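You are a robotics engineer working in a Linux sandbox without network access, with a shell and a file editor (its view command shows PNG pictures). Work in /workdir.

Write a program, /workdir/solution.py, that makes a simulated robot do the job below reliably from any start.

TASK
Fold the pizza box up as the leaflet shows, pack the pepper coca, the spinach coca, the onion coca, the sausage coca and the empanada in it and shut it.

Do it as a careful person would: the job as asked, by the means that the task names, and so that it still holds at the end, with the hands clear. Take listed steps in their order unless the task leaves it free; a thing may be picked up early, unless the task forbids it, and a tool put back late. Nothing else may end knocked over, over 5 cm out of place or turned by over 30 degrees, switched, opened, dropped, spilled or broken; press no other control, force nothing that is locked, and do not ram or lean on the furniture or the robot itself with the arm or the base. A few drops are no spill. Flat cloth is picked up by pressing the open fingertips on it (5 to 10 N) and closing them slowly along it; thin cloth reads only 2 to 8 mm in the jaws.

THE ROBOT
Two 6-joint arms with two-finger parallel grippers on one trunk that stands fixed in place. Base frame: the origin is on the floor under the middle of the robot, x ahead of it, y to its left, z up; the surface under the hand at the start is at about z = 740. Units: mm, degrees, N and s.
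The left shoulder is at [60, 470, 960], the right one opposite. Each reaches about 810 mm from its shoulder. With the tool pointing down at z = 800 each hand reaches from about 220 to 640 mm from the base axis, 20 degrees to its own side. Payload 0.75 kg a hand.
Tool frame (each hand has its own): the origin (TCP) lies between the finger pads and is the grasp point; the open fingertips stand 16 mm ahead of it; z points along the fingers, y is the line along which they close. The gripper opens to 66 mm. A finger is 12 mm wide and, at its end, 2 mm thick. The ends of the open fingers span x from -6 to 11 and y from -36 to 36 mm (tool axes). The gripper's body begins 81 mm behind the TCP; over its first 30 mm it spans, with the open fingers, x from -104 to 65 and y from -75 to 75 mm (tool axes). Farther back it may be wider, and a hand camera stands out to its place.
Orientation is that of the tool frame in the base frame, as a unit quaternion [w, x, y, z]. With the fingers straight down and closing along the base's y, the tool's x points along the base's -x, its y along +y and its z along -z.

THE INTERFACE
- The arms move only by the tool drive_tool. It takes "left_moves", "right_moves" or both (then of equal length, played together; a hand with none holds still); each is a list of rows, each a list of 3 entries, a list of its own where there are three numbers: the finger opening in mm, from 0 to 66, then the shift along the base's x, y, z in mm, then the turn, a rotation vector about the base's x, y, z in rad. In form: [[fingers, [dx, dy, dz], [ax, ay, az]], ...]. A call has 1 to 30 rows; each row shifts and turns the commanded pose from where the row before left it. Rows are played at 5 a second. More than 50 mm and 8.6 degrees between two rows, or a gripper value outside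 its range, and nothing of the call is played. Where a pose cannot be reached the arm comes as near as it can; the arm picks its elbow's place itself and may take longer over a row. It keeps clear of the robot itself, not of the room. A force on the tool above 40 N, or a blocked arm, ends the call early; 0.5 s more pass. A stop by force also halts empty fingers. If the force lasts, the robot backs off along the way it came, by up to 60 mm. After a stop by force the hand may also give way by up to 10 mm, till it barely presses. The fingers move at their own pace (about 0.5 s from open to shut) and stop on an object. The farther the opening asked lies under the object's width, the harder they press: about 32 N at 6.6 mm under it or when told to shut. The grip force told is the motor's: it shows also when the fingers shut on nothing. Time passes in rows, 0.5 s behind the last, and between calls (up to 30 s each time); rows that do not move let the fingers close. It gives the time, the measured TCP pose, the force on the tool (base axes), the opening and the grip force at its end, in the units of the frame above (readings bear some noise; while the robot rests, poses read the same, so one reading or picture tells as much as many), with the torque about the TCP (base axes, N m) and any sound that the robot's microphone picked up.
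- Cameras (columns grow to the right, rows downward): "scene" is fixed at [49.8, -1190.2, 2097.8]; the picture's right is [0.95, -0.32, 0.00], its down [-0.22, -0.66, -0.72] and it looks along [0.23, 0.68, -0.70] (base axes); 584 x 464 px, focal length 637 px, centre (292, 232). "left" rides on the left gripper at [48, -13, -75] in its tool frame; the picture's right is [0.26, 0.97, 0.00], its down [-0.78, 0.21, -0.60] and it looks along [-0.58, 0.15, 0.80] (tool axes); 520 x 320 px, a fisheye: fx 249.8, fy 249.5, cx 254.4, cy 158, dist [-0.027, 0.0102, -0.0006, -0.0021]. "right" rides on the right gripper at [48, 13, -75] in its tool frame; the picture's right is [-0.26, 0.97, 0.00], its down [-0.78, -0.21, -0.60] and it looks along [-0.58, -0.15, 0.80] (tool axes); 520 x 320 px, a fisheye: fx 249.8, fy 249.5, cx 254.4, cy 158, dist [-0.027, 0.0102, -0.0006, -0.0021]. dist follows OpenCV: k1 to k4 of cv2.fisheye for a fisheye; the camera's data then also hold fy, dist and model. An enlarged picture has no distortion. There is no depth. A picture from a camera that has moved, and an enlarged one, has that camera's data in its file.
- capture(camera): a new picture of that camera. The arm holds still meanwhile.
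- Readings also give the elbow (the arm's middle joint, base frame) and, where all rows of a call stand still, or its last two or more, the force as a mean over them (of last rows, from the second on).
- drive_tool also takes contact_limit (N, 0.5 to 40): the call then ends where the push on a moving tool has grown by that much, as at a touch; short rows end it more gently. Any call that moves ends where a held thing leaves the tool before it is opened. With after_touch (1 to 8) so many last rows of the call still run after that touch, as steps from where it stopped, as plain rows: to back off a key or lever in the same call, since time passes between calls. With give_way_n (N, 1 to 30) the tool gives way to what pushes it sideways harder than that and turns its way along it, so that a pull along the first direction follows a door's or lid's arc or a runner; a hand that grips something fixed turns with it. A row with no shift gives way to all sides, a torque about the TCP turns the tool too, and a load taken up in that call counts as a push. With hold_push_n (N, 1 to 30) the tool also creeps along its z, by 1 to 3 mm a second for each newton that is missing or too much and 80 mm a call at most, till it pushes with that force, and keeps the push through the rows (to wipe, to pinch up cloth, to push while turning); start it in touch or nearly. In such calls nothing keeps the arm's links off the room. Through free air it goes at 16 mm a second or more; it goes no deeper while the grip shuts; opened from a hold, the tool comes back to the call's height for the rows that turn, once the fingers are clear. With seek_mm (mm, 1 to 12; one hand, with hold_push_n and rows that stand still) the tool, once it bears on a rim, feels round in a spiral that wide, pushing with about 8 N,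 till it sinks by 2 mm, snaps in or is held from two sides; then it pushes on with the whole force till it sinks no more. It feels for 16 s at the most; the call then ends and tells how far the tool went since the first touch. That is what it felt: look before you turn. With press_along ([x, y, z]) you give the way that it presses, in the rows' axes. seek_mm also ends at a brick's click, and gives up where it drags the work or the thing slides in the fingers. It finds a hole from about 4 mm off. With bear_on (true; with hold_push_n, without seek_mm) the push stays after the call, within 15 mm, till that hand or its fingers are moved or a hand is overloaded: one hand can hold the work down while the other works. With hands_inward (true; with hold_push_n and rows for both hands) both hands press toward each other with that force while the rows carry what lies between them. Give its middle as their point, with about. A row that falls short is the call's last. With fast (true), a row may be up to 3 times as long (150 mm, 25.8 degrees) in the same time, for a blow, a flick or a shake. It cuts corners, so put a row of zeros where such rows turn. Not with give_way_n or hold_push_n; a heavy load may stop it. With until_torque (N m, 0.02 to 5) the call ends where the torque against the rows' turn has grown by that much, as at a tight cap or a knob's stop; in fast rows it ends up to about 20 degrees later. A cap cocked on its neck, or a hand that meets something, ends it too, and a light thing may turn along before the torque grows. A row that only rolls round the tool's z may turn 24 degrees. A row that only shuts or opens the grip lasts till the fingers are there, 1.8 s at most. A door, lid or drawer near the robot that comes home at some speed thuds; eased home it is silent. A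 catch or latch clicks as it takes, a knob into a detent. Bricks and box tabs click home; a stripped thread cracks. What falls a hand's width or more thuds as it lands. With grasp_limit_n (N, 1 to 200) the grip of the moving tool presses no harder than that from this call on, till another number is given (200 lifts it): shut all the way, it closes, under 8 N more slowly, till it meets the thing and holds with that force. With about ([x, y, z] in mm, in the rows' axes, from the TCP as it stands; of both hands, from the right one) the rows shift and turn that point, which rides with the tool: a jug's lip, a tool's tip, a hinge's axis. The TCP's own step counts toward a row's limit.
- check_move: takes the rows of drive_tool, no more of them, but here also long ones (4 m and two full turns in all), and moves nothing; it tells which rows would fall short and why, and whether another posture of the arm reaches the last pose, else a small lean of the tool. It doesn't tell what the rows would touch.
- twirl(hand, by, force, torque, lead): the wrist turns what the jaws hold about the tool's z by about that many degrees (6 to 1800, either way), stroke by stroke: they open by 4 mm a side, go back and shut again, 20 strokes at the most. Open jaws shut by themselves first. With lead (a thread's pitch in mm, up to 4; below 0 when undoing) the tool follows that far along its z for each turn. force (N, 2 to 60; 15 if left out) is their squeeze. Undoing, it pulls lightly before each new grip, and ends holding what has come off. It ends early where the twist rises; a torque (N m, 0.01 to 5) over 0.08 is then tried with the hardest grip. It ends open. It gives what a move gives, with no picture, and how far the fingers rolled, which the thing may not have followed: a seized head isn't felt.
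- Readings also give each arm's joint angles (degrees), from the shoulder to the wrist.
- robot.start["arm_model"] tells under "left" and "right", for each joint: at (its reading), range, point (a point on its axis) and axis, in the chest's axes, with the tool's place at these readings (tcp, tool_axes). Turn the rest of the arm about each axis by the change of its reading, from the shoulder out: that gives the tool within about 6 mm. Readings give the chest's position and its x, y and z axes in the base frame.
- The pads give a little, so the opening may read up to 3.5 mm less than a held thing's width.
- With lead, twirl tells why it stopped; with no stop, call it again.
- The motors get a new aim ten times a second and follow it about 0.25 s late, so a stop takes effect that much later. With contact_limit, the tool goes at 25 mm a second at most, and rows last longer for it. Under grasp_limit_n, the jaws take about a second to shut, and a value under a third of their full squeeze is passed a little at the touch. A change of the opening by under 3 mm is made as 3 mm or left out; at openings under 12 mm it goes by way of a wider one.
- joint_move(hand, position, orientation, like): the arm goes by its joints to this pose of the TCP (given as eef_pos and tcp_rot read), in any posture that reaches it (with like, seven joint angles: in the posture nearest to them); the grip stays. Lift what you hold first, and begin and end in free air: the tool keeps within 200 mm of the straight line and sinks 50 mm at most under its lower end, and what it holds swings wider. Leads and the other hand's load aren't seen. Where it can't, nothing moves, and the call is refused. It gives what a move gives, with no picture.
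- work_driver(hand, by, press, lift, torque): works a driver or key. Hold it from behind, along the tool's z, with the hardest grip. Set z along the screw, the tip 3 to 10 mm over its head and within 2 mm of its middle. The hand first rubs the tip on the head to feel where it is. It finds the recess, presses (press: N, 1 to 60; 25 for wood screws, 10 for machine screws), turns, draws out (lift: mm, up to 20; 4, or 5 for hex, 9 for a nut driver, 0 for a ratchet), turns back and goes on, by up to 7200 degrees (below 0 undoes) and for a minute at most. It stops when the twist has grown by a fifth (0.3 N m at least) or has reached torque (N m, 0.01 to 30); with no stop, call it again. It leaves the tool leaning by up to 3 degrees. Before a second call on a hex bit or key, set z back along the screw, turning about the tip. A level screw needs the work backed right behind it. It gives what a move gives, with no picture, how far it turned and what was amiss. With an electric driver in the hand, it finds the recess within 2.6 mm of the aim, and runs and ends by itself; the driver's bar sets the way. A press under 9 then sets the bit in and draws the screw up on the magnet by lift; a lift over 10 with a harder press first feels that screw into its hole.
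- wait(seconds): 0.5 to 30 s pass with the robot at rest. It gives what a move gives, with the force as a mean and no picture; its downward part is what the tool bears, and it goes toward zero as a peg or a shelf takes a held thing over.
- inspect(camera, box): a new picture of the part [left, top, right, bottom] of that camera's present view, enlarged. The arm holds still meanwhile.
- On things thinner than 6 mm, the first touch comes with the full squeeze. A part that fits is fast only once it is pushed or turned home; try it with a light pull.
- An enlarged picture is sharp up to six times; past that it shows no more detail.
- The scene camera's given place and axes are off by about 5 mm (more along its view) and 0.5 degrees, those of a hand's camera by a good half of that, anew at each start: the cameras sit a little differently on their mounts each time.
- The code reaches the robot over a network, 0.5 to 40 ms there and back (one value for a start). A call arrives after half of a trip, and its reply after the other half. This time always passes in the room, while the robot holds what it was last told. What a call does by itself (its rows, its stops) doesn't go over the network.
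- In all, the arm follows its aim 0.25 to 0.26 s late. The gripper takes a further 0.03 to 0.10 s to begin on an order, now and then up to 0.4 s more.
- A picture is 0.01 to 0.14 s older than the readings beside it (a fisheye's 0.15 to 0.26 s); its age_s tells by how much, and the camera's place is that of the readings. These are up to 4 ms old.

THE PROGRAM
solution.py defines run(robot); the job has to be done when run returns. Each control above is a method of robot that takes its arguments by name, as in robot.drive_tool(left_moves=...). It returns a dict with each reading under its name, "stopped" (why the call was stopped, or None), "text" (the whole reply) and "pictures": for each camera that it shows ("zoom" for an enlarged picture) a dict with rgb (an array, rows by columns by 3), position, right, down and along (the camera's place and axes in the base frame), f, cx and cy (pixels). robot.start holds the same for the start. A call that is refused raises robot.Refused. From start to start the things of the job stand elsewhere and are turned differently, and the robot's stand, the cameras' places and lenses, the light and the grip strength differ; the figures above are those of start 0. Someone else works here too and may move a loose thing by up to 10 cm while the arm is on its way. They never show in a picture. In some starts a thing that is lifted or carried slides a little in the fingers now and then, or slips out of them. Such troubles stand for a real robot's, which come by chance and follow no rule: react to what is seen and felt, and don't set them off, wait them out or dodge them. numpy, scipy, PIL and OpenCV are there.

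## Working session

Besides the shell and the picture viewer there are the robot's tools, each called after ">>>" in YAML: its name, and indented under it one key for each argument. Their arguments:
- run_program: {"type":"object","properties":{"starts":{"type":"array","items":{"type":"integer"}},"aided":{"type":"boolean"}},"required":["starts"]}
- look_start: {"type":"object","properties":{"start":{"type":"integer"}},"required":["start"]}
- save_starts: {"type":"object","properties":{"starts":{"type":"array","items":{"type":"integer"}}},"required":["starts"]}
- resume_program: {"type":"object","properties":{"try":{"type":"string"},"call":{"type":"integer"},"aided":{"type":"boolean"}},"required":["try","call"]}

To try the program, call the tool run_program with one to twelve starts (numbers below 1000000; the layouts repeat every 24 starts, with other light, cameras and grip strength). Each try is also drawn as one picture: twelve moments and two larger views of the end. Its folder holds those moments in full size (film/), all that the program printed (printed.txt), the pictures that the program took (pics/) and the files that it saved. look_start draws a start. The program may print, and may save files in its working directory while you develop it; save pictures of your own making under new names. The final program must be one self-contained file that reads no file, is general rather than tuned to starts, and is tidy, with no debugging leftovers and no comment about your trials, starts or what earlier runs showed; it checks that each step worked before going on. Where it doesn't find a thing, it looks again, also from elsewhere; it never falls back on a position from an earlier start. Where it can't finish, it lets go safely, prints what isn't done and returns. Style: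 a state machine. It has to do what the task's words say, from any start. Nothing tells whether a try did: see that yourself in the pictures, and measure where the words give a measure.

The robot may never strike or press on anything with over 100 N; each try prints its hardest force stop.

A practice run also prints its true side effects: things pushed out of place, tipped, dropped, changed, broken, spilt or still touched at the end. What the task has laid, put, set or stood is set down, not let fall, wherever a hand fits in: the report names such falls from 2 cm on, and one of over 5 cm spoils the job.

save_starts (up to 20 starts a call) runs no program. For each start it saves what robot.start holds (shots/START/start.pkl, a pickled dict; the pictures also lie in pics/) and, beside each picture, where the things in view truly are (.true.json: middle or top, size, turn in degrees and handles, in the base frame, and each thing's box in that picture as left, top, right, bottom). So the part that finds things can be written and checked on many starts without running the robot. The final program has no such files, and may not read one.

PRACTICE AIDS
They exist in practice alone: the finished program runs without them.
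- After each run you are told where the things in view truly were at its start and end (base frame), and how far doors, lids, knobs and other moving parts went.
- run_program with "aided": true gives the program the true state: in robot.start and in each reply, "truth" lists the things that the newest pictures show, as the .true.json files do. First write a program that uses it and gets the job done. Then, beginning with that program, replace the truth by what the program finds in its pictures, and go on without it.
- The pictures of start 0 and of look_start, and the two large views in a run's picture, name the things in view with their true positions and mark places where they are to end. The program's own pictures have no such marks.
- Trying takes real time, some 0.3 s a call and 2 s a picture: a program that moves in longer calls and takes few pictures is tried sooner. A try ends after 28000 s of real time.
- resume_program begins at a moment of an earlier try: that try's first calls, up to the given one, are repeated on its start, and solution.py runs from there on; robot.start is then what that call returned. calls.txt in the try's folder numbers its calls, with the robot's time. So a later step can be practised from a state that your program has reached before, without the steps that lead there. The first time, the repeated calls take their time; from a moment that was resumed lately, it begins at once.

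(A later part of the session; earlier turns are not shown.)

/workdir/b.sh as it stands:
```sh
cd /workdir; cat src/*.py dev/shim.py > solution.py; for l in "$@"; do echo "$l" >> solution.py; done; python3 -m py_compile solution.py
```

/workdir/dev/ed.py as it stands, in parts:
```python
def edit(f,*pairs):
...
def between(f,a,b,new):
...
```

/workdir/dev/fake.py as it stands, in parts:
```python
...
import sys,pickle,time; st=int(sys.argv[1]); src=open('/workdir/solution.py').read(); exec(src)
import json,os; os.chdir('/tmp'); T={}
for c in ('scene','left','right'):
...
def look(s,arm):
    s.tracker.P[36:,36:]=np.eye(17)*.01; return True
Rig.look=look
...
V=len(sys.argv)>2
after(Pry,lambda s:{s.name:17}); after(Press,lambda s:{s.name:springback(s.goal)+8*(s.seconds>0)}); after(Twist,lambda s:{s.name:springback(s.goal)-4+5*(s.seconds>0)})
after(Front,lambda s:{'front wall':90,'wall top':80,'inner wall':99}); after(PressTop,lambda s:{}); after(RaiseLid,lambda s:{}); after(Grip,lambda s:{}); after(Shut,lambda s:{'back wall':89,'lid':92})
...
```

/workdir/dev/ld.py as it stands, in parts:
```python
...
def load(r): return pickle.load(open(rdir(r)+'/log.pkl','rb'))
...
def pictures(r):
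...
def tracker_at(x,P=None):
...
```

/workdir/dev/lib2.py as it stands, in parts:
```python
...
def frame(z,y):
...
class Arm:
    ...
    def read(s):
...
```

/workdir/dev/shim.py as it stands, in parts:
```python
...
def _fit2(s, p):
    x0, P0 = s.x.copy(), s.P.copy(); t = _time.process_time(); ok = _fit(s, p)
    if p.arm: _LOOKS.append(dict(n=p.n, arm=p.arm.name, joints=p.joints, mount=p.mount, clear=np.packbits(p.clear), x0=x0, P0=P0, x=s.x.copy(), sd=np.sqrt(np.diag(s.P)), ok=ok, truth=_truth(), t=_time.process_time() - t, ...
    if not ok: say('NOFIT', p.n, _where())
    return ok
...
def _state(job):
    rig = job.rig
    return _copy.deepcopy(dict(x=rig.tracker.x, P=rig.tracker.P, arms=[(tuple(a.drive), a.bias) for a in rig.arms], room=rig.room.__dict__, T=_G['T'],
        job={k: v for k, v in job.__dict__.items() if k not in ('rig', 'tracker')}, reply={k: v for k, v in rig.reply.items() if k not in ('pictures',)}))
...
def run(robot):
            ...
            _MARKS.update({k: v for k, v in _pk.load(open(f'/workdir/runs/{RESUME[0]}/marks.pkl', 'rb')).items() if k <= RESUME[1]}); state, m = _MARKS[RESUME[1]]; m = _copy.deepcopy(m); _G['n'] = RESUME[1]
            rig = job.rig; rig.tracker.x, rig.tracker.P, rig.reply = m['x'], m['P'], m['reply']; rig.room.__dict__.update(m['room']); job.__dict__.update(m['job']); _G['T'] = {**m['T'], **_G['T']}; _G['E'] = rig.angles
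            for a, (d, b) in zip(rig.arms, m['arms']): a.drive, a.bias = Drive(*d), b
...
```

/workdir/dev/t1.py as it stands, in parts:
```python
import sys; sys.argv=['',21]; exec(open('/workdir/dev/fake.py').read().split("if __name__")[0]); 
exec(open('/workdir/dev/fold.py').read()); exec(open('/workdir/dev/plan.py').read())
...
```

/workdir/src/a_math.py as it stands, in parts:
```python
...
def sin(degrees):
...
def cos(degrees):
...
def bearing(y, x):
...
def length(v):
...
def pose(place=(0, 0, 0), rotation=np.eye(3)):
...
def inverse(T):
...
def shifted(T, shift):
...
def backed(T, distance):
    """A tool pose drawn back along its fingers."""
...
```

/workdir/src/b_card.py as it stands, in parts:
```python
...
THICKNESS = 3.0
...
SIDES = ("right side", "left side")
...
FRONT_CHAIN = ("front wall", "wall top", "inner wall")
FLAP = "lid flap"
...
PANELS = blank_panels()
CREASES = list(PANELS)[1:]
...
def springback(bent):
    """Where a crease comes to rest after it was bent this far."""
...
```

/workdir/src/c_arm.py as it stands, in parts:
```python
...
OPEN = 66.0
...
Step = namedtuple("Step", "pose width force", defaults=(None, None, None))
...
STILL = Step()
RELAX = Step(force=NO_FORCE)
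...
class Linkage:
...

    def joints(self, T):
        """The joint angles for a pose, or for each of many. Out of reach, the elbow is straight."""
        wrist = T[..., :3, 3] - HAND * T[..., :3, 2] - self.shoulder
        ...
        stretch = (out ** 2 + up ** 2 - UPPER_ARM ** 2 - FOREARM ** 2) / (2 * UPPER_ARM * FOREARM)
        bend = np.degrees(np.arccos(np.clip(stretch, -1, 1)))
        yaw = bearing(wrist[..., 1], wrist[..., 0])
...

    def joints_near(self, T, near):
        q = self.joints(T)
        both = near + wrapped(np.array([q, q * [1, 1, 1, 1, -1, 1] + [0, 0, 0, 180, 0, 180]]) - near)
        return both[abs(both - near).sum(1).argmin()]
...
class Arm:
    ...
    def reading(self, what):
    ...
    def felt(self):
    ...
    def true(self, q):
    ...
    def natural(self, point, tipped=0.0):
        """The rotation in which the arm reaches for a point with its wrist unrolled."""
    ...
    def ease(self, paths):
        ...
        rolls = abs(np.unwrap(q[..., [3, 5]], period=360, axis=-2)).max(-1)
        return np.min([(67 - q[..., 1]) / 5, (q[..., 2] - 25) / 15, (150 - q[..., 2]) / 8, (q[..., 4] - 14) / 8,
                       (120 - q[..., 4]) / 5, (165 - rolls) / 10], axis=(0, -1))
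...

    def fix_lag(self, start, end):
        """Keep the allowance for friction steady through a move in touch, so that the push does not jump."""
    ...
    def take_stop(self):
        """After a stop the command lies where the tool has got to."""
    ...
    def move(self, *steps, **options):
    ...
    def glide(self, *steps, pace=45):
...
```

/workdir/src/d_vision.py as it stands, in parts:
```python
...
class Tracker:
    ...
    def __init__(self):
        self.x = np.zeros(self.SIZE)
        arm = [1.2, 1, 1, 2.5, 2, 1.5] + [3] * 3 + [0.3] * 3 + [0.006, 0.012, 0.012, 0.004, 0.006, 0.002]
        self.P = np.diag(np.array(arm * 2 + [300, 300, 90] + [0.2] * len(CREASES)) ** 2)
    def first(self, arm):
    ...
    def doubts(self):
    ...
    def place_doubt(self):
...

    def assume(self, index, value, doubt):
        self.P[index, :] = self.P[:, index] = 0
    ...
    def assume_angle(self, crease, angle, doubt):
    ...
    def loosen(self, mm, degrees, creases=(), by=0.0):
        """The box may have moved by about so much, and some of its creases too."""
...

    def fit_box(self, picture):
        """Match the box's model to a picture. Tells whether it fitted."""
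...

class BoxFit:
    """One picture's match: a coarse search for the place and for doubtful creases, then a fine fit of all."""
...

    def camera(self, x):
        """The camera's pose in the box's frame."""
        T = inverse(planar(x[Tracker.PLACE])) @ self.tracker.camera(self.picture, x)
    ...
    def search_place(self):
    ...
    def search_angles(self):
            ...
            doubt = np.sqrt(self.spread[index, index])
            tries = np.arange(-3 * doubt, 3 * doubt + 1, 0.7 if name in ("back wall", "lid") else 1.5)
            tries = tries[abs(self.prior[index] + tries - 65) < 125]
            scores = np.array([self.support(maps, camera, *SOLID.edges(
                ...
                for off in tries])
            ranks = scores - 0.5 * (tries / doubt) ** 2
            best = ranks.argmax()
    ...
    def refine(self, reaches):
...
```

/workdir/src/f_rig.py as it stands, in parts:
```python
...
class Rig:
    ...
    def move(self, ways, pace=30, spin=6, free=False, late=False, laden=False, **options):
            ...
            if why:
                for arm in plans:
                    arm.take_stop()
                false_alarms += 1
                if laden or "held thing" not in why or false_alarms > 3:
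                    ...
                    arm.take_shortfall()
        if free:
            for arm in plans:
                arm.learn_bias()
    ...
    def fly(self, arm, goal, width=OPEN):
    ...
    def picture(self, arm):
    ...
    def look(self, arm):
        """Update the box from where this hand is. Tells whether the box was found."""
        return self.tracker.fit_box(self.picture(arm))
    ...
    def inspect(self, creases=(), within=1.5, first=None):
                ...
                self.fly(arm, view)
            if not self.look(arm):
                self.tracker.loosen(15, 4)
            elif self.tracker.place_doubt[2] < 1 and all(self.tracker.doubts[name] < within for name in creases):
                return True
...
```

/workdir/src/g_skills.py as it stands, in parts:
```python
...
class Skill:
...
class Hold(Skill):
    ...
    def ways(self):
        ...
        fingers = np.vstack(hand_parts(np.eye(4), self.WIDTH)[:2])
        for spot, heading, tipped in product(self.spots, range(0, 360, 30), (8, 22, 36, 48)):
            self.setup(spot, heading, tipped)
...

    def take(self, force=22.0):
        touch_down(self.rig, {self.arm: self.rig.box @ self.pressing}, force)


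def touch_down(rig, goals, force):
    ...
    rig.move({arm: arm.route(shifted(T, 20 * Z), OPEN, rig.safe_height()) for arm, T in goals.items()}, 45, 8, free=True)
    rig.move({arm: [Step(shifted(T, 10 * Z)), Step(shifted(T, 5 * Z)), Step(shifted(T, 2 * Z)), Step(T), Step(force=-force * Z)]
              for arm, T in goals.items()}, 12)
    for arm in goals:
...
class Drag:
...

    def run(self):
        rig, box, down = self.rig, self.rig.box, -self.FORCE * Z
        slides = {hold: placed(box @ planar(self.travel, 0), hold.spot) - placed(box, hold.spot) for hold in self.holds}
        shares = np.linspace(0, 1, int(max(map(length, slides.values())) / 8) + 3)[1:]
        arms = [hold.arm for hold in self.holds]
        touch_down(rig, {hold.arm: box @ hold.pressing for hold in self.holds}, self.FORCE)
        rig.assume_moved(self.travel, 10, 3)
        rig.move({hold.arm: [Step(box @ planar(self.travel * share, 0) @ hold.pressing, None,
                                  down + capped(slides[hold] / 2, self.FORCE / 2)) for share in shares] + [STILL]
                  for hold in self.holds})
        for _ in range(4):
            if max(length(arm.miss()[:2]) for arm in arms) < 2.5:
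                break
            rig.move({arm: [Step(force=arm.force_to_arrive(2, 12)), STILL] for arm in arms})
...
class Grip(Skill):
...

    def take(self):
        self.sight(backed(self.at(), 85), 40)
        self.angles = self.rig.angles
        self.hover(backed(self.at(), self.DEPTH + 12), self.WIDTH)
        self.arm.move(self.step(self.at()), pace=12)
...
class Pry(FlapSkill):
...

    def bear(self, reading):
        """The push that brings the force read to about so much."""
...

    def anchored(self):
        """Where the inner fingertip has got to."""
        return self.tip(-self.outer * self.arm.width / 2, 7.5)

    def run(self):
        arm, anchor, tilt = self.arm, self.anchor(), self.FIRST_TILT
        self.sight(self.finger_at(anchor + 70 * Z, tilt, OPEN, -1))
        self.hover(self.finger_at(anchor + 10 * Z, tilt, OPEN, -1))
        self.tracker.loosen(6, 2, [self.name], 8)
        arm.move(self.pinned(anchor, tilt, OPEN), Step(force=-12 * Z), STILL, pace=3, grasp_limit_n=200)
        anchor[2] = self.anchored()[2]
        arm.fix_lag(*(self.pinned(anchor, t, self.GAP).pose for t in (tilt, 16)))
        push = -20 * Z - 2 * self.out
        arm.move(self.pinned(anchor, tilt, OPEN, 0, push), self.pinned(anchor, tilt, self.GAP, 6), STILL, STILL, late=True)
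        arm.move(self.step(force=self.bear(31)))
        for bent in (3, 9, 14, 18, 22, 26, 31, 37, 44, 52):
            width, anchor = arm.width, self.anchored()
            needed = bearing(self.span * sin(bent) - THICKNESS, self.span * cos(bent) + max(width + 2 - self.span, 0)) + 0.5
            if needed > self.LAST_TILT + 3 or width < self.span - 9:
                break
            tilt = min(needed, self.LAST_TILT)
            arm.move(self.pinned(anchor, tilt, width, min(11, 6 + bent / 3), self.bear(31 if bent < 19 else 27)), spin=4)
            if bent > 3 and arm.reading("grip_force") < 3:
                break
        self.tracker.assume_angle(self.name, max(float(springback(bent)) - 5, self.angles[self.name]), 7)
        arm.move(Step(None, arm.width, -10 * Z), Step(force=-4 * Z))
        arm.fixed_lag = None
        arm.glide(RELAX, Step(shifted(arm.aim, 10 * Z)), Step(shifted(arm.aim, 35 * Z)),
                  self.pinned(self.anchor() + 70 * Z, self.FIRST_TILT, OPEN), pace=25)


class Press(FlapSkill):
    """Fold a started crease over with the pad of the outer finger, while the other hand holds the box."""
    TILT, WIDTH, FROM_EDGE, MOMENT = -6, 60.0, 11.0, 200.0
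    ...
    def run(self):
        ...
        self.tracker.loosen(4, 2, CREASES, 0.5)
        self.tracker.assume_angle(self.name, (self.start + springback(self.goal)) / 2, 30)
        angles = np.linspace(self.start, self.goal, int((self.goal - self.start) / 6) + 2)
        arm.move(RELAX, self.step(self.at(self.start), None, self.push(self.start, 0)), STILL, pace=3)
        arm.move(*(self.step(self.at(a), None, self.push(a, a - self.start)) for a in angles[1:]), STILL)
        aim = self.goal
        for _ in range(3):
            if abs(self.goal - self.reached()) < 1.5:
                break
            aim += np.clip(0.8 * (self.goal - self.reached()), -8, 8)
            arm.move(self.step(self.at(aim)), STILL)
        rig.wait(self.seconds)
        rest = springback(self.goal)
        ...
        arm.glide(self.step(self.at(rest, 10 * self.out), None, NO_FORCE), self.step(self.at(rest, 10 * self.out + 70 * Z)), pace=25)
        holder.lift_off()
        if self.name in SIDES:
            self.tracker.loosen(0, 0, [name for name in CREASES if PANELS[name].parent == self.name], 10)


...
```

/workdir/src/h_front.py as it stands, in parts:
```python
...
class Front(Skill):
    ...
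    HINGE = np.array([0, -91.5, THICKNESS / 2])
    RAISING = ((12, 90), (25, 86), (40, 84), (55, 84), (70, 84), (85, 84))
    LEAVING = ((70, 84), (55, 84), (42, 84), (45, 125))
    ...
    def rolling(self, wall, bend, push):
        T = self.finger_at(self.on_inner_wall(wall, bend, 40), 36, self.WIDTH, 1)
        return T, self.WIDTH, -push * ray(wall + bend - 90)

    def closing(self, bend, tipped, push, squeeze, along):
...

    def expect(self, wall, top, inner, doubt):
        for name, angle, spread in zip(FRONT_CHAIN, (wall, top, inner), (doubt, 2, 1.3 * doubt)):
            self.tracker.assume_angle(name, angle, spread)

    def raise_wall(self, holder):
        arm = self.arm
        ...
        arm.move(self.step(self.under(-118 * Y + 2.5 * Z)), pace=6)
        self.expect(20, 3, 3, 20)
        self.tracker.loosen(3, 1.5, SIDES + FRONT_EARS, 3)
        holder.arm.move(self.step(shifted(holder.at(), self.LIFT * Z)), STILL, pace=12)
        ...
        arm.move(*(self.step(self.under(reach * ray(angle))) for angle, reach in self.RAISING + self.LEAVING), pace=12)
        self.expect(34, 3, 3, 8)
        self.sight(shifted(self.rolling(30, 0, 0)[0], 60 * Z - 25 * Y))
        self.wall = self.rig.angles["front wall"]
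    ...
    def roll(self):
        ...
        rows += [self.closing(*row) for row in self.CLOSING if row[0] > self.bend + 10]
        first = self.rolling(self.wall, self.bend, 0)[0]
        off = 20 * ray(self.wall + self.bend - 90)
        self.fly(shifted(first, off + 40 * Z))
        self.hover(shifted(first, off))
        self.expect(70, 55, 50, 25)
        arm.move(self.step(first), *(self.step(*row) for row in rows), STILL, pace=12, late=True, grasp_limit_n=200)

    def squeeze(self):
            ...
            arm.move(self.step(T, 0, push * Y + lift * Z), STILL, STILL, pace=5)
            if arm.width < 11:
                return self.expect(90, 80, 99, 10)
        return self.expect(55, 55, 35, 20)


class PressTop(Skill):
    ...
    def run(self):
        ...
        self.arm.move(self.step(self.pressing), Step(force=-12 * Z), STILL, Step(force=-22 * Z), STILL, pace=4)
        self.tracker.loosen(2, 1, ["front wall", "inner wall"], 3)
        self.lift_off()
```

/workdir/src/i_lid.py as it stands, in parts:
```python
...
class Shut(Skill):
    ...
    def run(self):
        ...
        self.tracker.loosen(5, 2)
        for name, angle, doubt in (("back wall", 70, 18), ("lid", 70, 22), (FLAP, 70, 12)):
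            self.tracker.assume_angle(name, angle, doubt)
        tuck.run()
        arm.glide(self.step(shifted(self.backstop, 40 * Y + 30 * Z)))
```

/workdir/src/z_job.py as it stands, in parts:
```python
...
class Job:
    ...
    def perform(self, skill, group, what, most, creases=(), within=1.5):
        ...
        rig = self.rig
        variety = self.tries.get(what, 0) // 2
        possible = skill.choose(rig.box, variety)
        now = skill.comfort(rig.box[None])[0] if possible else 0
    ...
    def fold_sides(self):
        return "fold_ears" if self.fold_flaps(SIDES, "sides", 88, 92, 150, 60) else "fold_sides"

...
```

```bash
cd /workdir; cat > /tmp/e.py <<'E'
exec(open('/workdir/dev/ed.py').read())
# reach clip
edit('src/c_arm.py',
('''    def joints(self, T):
        """The joint angles for a pose, or for each of many. Out of reach, the elbow is straight."""''','''    def joints(self, T, least_bend=0.0):
        """The joint angles for a pose, or for each of many. Out of reach, the elbow is as straight as it may be."""'''),
("np.arccos(np.clip(stretch, -1, 1))","np.arccos(np.clip(stretch, -1, cos(least_bend)))"),
("        q = self.joints(T)\n        both","        q = self.joints(T, 13)\n        both"),
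("(q[..., 2] - 25) / 15","(q[..., 2] - 27) / 18"),
('''    def fix_lag(self, start, end):''','''    def push_for(self, reading, most=34.0):
        """The downward push that brings the force read to about so much."""
        lacking = np.sqrt(max(reading ** 2 - self.felt[:2] @ self.felt[:2], 100)) - self.felt[2]
        return -Z * np.clip(-self.drive.force[2] + np.clip(0.8 * lacking, -8, 12), 0, most)

    def fix_lag(self, start, end):'''))
edit('src/f_rig.py',('''                for arm in plans:
                    arm.take_stop()
''','''                for arm in self.arms:
                    plans.setdefault(arm, [arm.drive] * count)
                    arm.take_stop()
'''),
('''        if free:
            for arm in plans:''','''        if free:
            for arm in ways:'''),
('''            if not self.look(arm):
                self.tracker.loosen(15, 4)
''','''            if not self.look(arm):
                self.tracker.loosen(max(15, self.tracker.place_doubt[0]), 5)
'''),
("Tells whether the box was found.","Tells whether the picture agrees with what is known."))
# vision
between('src/d_vision.py',"    def fit_box(self, picture):","class BoxFit:",'''    def assume_angles(self, guess):
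        for crease, (angle, doubt) in guess.items():
            self.assume_angle(crease, angle, doubt)

    def expect_either(self, *guesses):
        """Some creases are in one of several states, each given as angles with their doubts."""
        self.guesses = guesses
        self.assume_angles(guesses[0])

    def fit_box(self, picture):
        """Match the box's model to a picture. Tells whether the picture agrees with it."""
        fits = []
        for guess in self.guesses or [{}]:
            self.assume_angles(guess)
            fits.append(BoxFit(self, picture))
            fits[-1].run()
        fits.sort(key=lambda fit: -fit.score)
        fit = fits[0]
        if fit.matched < min(max(0.5 * fit.expected, 40), max(0.8 * fit.expected, 20)):
            return fit.expected < 25
        if len(fits) == 1 or fit.score > fits[1].score + 12:
            self.x, self.P, self.guesses = fit.x[:self.SIZE], inverse(fit.information)[:self.SIZE, :self.SIZE], ()
        return True


''')
edit('src/d_vision.py',("        self.x = np.zeros(self.SIZE)\n","        self.x, self.guesses = np.zeros(self.SIZE), ()\n"),
('''    def camera(self, x):
        """The camera's pose in the box's frame."""''','''    def run(self):
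        wrist = self.tracker.first(self.picture.arm) + 3
        self.search_place()
        self.refine((4, 3) if self.spread[wrist, wrist] < 0.3 else (12, 12, 9, 6, 4, 3))
        self.search_angles()
        self.refine((4, 3, 2, 2))

    @property
    def score(self):
        return self.matched - (self.expected - self.matched)

    def camera(self, x):
        """The camera's pose in the box's frame."""'''),
("            tries = np.arange(-3 * doubt, 3 * doubt + 1, 0.7 if name in (\"back wall\", \"lid\") else 1.5)\n            tries = tries[abs(self.prior[index] + tries - 65) < 125]",
 "            reach = max(3 * doubt, 24)\n            tries = np.arange(-reach, reach + 1, 0.7 if name in (\"back wall\", \"lid\") else 1.5)\n            tries = tries[abs(self.prior[index] + tries - 60) < 130]"),
("ranks = scores - 0.5 * (tries / doubt) ** 2","ranks = scores - np.minimum(0.5 * (tries / doubt) ** 2, 5)"))
edit('src/f_rig.py',("            elif self.tracker.place_doubt[2] < 1 and all(self.tracker.doubts[name] < within for name in creases):","            elif self.tracker.knows(creases, within):"))
edit('src/d_vision.py',("    def assume(self, index, value, doubt):",'''    def knows(self, creases, within):
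        return not self.guesses and self.place_doubt[2] < 1.2 and all(self.doubts[name] < within for name in creases)

    def assume(self, index, value, doubt):'''))
# skills
edit('src/g_skills.py',("(8, 22, 36, 48)","(8, 22, 36)"),
('''    def take(self, force=22.0):
        touch_down(self.rig, {self.arm: self.rig.box @ self.pressing}, force)
''','''    def take(self):
        touch_down(self.rig, {self.arm: self.rig.box @ self.pressing}, 9)
        self.arm.move(Step(force=self.arm.push_for(29, 22)), STILL)
'''),
("Step(T), Step(force=-force * Z)]\n","Step(T), Step(force=-force * Z), STILL]\n"))
between('src/g_skills.py',"    def bear(self, reading):","class Press(",'''    def anchored(self):
        """Where the inner fingertip has got to."""
        return self.tip(-self.outer * self.arm.width / 2, 7.5)

    def run(self):
        arm, anchor, tilt, inward = self.arm, self.anchor(), self.FIRST_TILT, -2 * self.out
        self.sight(self.finger_at(anchor + 70 * Z, tilt, OPEN, -1))
        self.hover(self.finger_at(anchor + 10 * Z, tilt, OPEN, -1))
        self.tracker.loosen(10, 3.5, [self.name], 8)
        arm.move(self.pinned(anchor, tilt, OPEN), Step(force=-12 * Z), STILL, pace=3, grasp_limit_n=200)
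        anchor[2] = self.anchored()[2]
        arm.fix_lag(*(self.pinned(anchor, t, self.GAP).pose for t in (tilt, 16)))
        arm.move(self.pinned(anchor, tilt, OPEN, 0, inward - 20 * Z), self.pinned(anchor, tilt, self.GAP, 6), STILL, STILL,
                 late=True)
        arm.move(self.step(force=inward + arm.push_for(30)))
        for bent in (3, 9, 14, 18, 22, 26, 31, 37, 44, 52):
            width = arm.width
            slid = self.out * np.clip((self.anchored() - anchor) @ self.out, -2, self.GAP - width + 2)
            needed = bearing(self.span * sin(bent) - THICKNESS, self.span * cos(bent) + max(width + 2 - self.span, 0)) + 0.5
            if needed > self.LAST_TILT + 3 or width < self.span - 9:
                break
            tilt, push = min(needed, self.LAST_TILT), inward + arm.push_for(30 if bent < 19 else 27)
            arm.move(self.pinned(anchor + slid, tilt, width, min(11, 6 + bent / 3), push), spin=4)
            if bent > 3 and arm.reading("grip_force") < 3:
                break
        self.tracker.assume_angle(self.name, max(float(springback(bent)) - 5, self.angles[self.name]), 7)
        arm.move(self.pinned(self.anchored(), tilt, arm.width, 0, -10 * Z), Step(force=-4 * Z))
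        arm.fixed_lag = None
        arm.glide(RELAX, *(Step(shifted(arm.aim, rise * Z)) for rise in (5, 12, 22, 40)),
                  self.pinned(self.anchor() + 70 * Z, self.FIRST_TILT, OPEN), pace=25)


''')
edit('src/g_skills.py',('''        angles = np.linspace(self.start, self.goal, int((self.goal - self.start) / 6) + 2)
''','''        aim = min(self.goal, 138) if self.name in SIDES else self.goal
        angles = np.linspace(self.start, aim, int((aim - self.start) / 6) + 2)
'''),
('''        aim = self.goal
        for _ in range(3):
            if abs(self.goal - self.reached()) < 1.5:
                break
            aim += np.clip(0.8 * (self.goal - self.reached()), -8, 8)
            arm.move(self.step(self.at(aim)), STILL)
''','''        for _ in range(6):
            lacking = self.goal - self.reached()
            if abs(lacking) < 1.5 or lacking > 0 and length(arm.felt) > 24:
                break
            aim += np.clip(0.8 * lacking, -8, 4)
            arm.move(self.step(self.at(aim)), STILL)
'''),
('''        self.tracker.assume_angle(self.name, (self.start + springback(self.goal)) / 2, 30)
        aim''','''        self.tracker.assume_angle(self.name, (self.start + springback(self.goal)) / 2, 30)
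        for ear in (name for name in CREASES if PANELS[name].parent == self.name):
            self.tracker.assume_angle(ear, min(rig.angles[ear], -15), 12)
        aim'''),
('''        holder.lift_off()
        if self.name in SIDES:
            self.tracker.loosen(0, 0, [name for name in CREASES if PANELS[name].parent == self.name], 10)
''','''        holder.lift_off()
'''))
# front
edit('src/h_front.py',('''        T = self.finger_at(self.on_inner_wall(wall, bend, 40), 36, self.WIDTH, 1)
        return T, self.WIDTH, -push * ray(wall + bend - 90)
''','''        width = np.interp(wall + bend, (30, 75), (30, self.WIDTH))
        return self.finger_at(self.on_inner_wall(wall, bend, 40), 36, width, 1), width, -push * ray(wall + bend - 90)
'''),
("self.sight(shifted(self.rolling(30, 0, 0)[0], 60 * Z - 25 * Y))","self.sight(shifted(self.rolling(30, 0, 0)[0], 60 * Z - 35 * Y), 40)"),
('''        first = self.rolling(self.wall, self.bend, 0)[0]
        off = 20 * ray(self.wall + self.bend - 90)
        self.fly(shifted(first, off + 40 * Z))
        self.hover(shifted(first, off))
        self.expect(70, 55, 50, 25)
        arm.move(self.step(first), *(self.step(*row) for row in rows), STILL, pace=12, late=True, grasp_limit_n=200)
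''','''        first, width, _ = self.rolling(self.wall, self.bend, 0)
        off, beyond = 9 * ray(self.wall + self.bend - 90), 28 * ray(self.wall + self.bend) * (self.wall + self.bend < 100)
        self.fly(shifted(first, off + beyond + 40 * Z), width)
        self.hover(shifted(first, off + beyond))
        self.tracker.expect_either(self.LOCKED, self.SPRUNG, self.RAISED)
        arm.move(self.step(shifted(first, off)), self.step(first), *(self.step(*row) for row in rows), STILL, pace=12, late=True,
                 grasp_limit_n=200)
'''),
('''            if arm.width < 11:
                return self.expect(90, 80, 99, 10)
        return self.expect(55, 55, 35, 20)
''','''            if arm.width < 11:
                break
        arm.move(self.step(force=-3 * Z), STILL, STILL, self.step(force=-9 * Z), STILL, STILL, grasp_limit_n=5)
'''),
('''    def expect(self, wall, top, inner, doubt):
        for name, angle, spread in zip(FRONT_CHAIN, (wall, top, inner), (doubt, 2, 1.3 * doubt)):
            self.tracker.assume_angle(name, angle, spread)

''',''),
("        self.expect(20, 3, 3, 20)\n","        self.tracker.assume_angles({**self.RAISED, \"front wall\": (20, 20)})\n"),
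("        self.expect(34, 3, 3, 8)\n","        self.tracker.assume_angles(self.RAISED)\n"),
('''    RAISING = ''','''    # the states that the front can be left in: each crease's angle and its doubt
    LOCKED = dict(zip(FRONT_CHAIN, ((90, 1), (80, 2), (100, 2))))
    SPRUNG = dict(zip(FRONT_CHAIN, ((50, 6), (45, 2.4), (45, 15))))
    RAISED = dict(zip(FRONT_CHAIN, ((36, 9), (3, 2), (3, 10))))
    RAISING = '''),
('''        self.tracker.loosen(2, 1, ["front wall", "inner wall"], 3)
''','''        self.tracker.loosen(2, 1)
        self.tracker.expect_either(Front.LOCKED, Front.SPRUNG)
'''))
edit('src/i_lid.py',('''        for name, angle, doubt in (("back wall", 70, 18), ("lid", 70, 22), (FLAP, 70, 12)):
            self.tracker.assume_angle(name, angle, doubt)
''','''        self.tracker.expect_either({"back wall": (88, 2), "lid": (93, 2), FLAP: (85, 2)},
                                   {"back wall": (60, 12), "lid": (55, 14), FLAP: (62, 10)})
'''))
edit('src/z_job.py',('''        variety = self.tries.get(what, 0) // 2
''','''        if not self.tracker.knows(creases, 3) and self.tries.get(f"seeing for {what}", 0) <= self.tries.get(what, 0):
            self.attempt(f"seeing for {what}", most + 1)
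            rig.inspect(creases, 2.5)
            return False
        variety = self.tries.get(what, 0) // 2
'''),
("self.fold_flaps(SIDES, \"sides\", 88, 92, 150, 60)","self.fold_flaps(SIDES, \"sides\", 85, 90, 146, 60)"))
edit('dev/shim.py',("dict(x=rig.tracker.x, P=rig.tracker.P,","dict(x=rig.tracker.x, P=rig.tracker.P, guesses=rig.tracker.guesses,"),("rig.tracker.x, rig.tracker.P, rig.reply = m['x'], m['P'], m['reply']","rig.tracker.x, rig.tracker.P, rig.tracker.guesses, rig.reply = m['x'], m['P'], m.get('guesses', ()), m['reply']"),
("x0, P0 = s.x.copy(), s.P.copy();","x0, P0, g0 = s.x.copy(), s.P.copy(), s.guesses;"),("x0=x0, P0=P0,","x0=x0, P0=P0, g0=g0,"))
edit('dev/fake.py',("s.tracker.P[36:,36:]=np.eye(17)*.01;","s.tracker.P[36:,36:]=np.eye(17)*.01; s.tracker.guesses=();"),("springback(s.goal)+8*(s.seconds>0)","springback(s.goal)+9*(s.seconds>0)"))
E
python3 /tmp/e.py; sh b.sh; for s in 21 14 23; do python3 dev/fake.py $s | cut -c1-200; done
cat > dev/t_hyp.py <<'E'
exec(open('/workdir/dev/ld.py').read())
for k,p in pictures('082_start14'):
    if k['n']>=224 and k['n']<=262:
        t=tracker_at(k['x0'],k['P0']); out=[]
        for g in (Front.LOCKED,Front.SPRUNG,Front.RAISED):
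            t.assume_angles(g); t0=time.time(); f=BoxFit(t,p); f.run(); a=f.angles(); out.append(f"{f.matched}/{f.expected} {[round(a[n]) for n in FRONT_CHAIN]}{f.open.sum()} {time.time()-t0:.1f}s")
        print(k['n'],*out,[round(k['truth'][1][n]) for n in FRONT_CHAIN])
E
python3 dev/t_hyp.py
```

```text
21 survey(376,18,171) ears(360,-20,188) wings(390,40,180) wings(390,80,180) 257 end 18:54 real 11s cpu 11s sim 417s
14 survey(464,-64,12) sides(420,-100,0) ears(370,-200,0) wings(400,-180,0) 259 end 18:54 real 18s cpu 18s sim 428s
23 survey(289,52,-168) sides(380,40,-195) wings(430,160,-195) 250 end 18:54 real 12s cpu 12s sim 433s
224 27/67 [90, 82, 102]2 0.6s 112/124 [49, 44, 55]3 0.8s 31/55 [36, 3, 3]4 0.7s [50, 36, 64]
227 116/126 [90, 80, 100]2 0.5s 116/126 [50, 45, 45]4 0.8s 116/126 [36, 3, 3]4 0.9s [50, 36, 64]
240 6/49 [90, 80, 100]2 0.4s 117/125 [49, 44, 52]2 0.6s 31/56 [36, 3, 3]3 0.6s [51, 33, 63]
242 51/87 [90, 80, 100]0 0.6s 138/190 [46, 45, 55]2 0.8s 26/102 [36, 3, 3]2 0.8s [51, 33, 63]
244 110/162 [90, 80, 100]2 0.7s 184/242 [48, 45, 45]2 0.8s 108/134 [36, 3, 3]4 0.7s [51, 33, 63]
246 113/169 [90, 80, 100]2 0.4s 171/222 [48, 45, 49]2 0.7s 112/139 [36, 3, 3]4 0.6s [51, 33, 63]
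248 225/262 [90, 82, 102]2 0.4s 260/298 [50, 45, 51]2 0.6s 206/235 [36, 3, 3]3 0.4s [51, 33, 63]
250 145/192 [90, 82, 102]2 0.3s 143/176 [50, 45, 45]3 0.4s 143/176 [36, 3, 3]3 0.4s [51, 33, 63]
252 305/410 [90, 82, 102]2 0.4s 294/383 [50, 45, 45]3 0.4s 310/407 [41, 3, 3]2 0.5s [51, 33, 63]
254 42/67 [90, 81, 101]2 0.3s 113/130 [49, 45, 51]2 0.5s 36/64 [36, 3, 3]3 0.7s [51, 33, 63]
256 47/84 [89, 80, 100]0 0.7s 145/185 [49, 44, 52]2 0.8s 30/81 [36, 3, 3]3 0.7s [51, 33, 63]
258 101/156 [90, 80, 100]2 0.6s 158/187 [48, 44, 49]2 0.9s 102/131 [36, 3, 3]4 0.8s [51, 33, 63]
260 108/168 [90, 80, 100]2 0.5s 139/177 [49, 45, 52]2 0.8s 133/169 [48, 4, 25]2 0.6s [51, 33, 63]
262 210/259 [90, 82, 102]2 0.4s 262/307 [50, 45, 51]2 0.7s 218/267 [36, 3, 3]2 0.6s [51, 33, 63]
```

```bash
cd /workdir
cat > /tmp/exp.py <<'E'
def PATCH(job):
    rig=job.rig; T=_G['T']
    def foods():
        import json
        F={}
        for c in ('scene','left','right'):
            for t in json.load(open(f"/workdir/shots/{ST}/pics/000_{c}.true.json"))['things']: F[t['name']]=t
        for n in ('pepper coca','spinach coca','onion coca','sausage coca','empanada'):
            t=T.get(n) or F.get(n); p=np.array(t['centre']); arm=rig.arms[p[1]<0]
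            for h,back in ((150,25),(75,0)):
                R=arm.natural(p,max(0,(length((p-arm.linkage.shoulder)[:2])-520)/4))
                rig.fly(arm,backed(pose(p+R[:,0]*-back,R),h)); rig.picture(arm)
    job.foods=foods
    job.fold_sides=foods
E
python3 - <<'E'
import pickle,numpy as np
for s in (0,5,14,21):
    d=pickle.load(open(f'/workdir/shots/{s}/start.pkl','rb')); print(s,d['left_eef_pos'])
E
sed -i 's#import json#import json,pickle; ST=[s for s in range(24) if abs(np.array(pickle.load(open(f"/workdir/shots/{s}/start.pkl","rb"))["left_eef_pos"])-rig.robot.start["left_eef_pos"]).max()<3][0]#; s#rig.arms\[p\[1\]<0\]#rig.arms[int(p[1]<0)]#' /tmp/exp.py; sh b.sh "$(cat /tmp/exp.py)"
```

```text
0 [333.7, 293.2, 1050.2]
5 [343.2, 238.0, 978.0]
14 [320.5, 148.8, 1053.0]
21 [314.6, 161.3, 1060.7]
```

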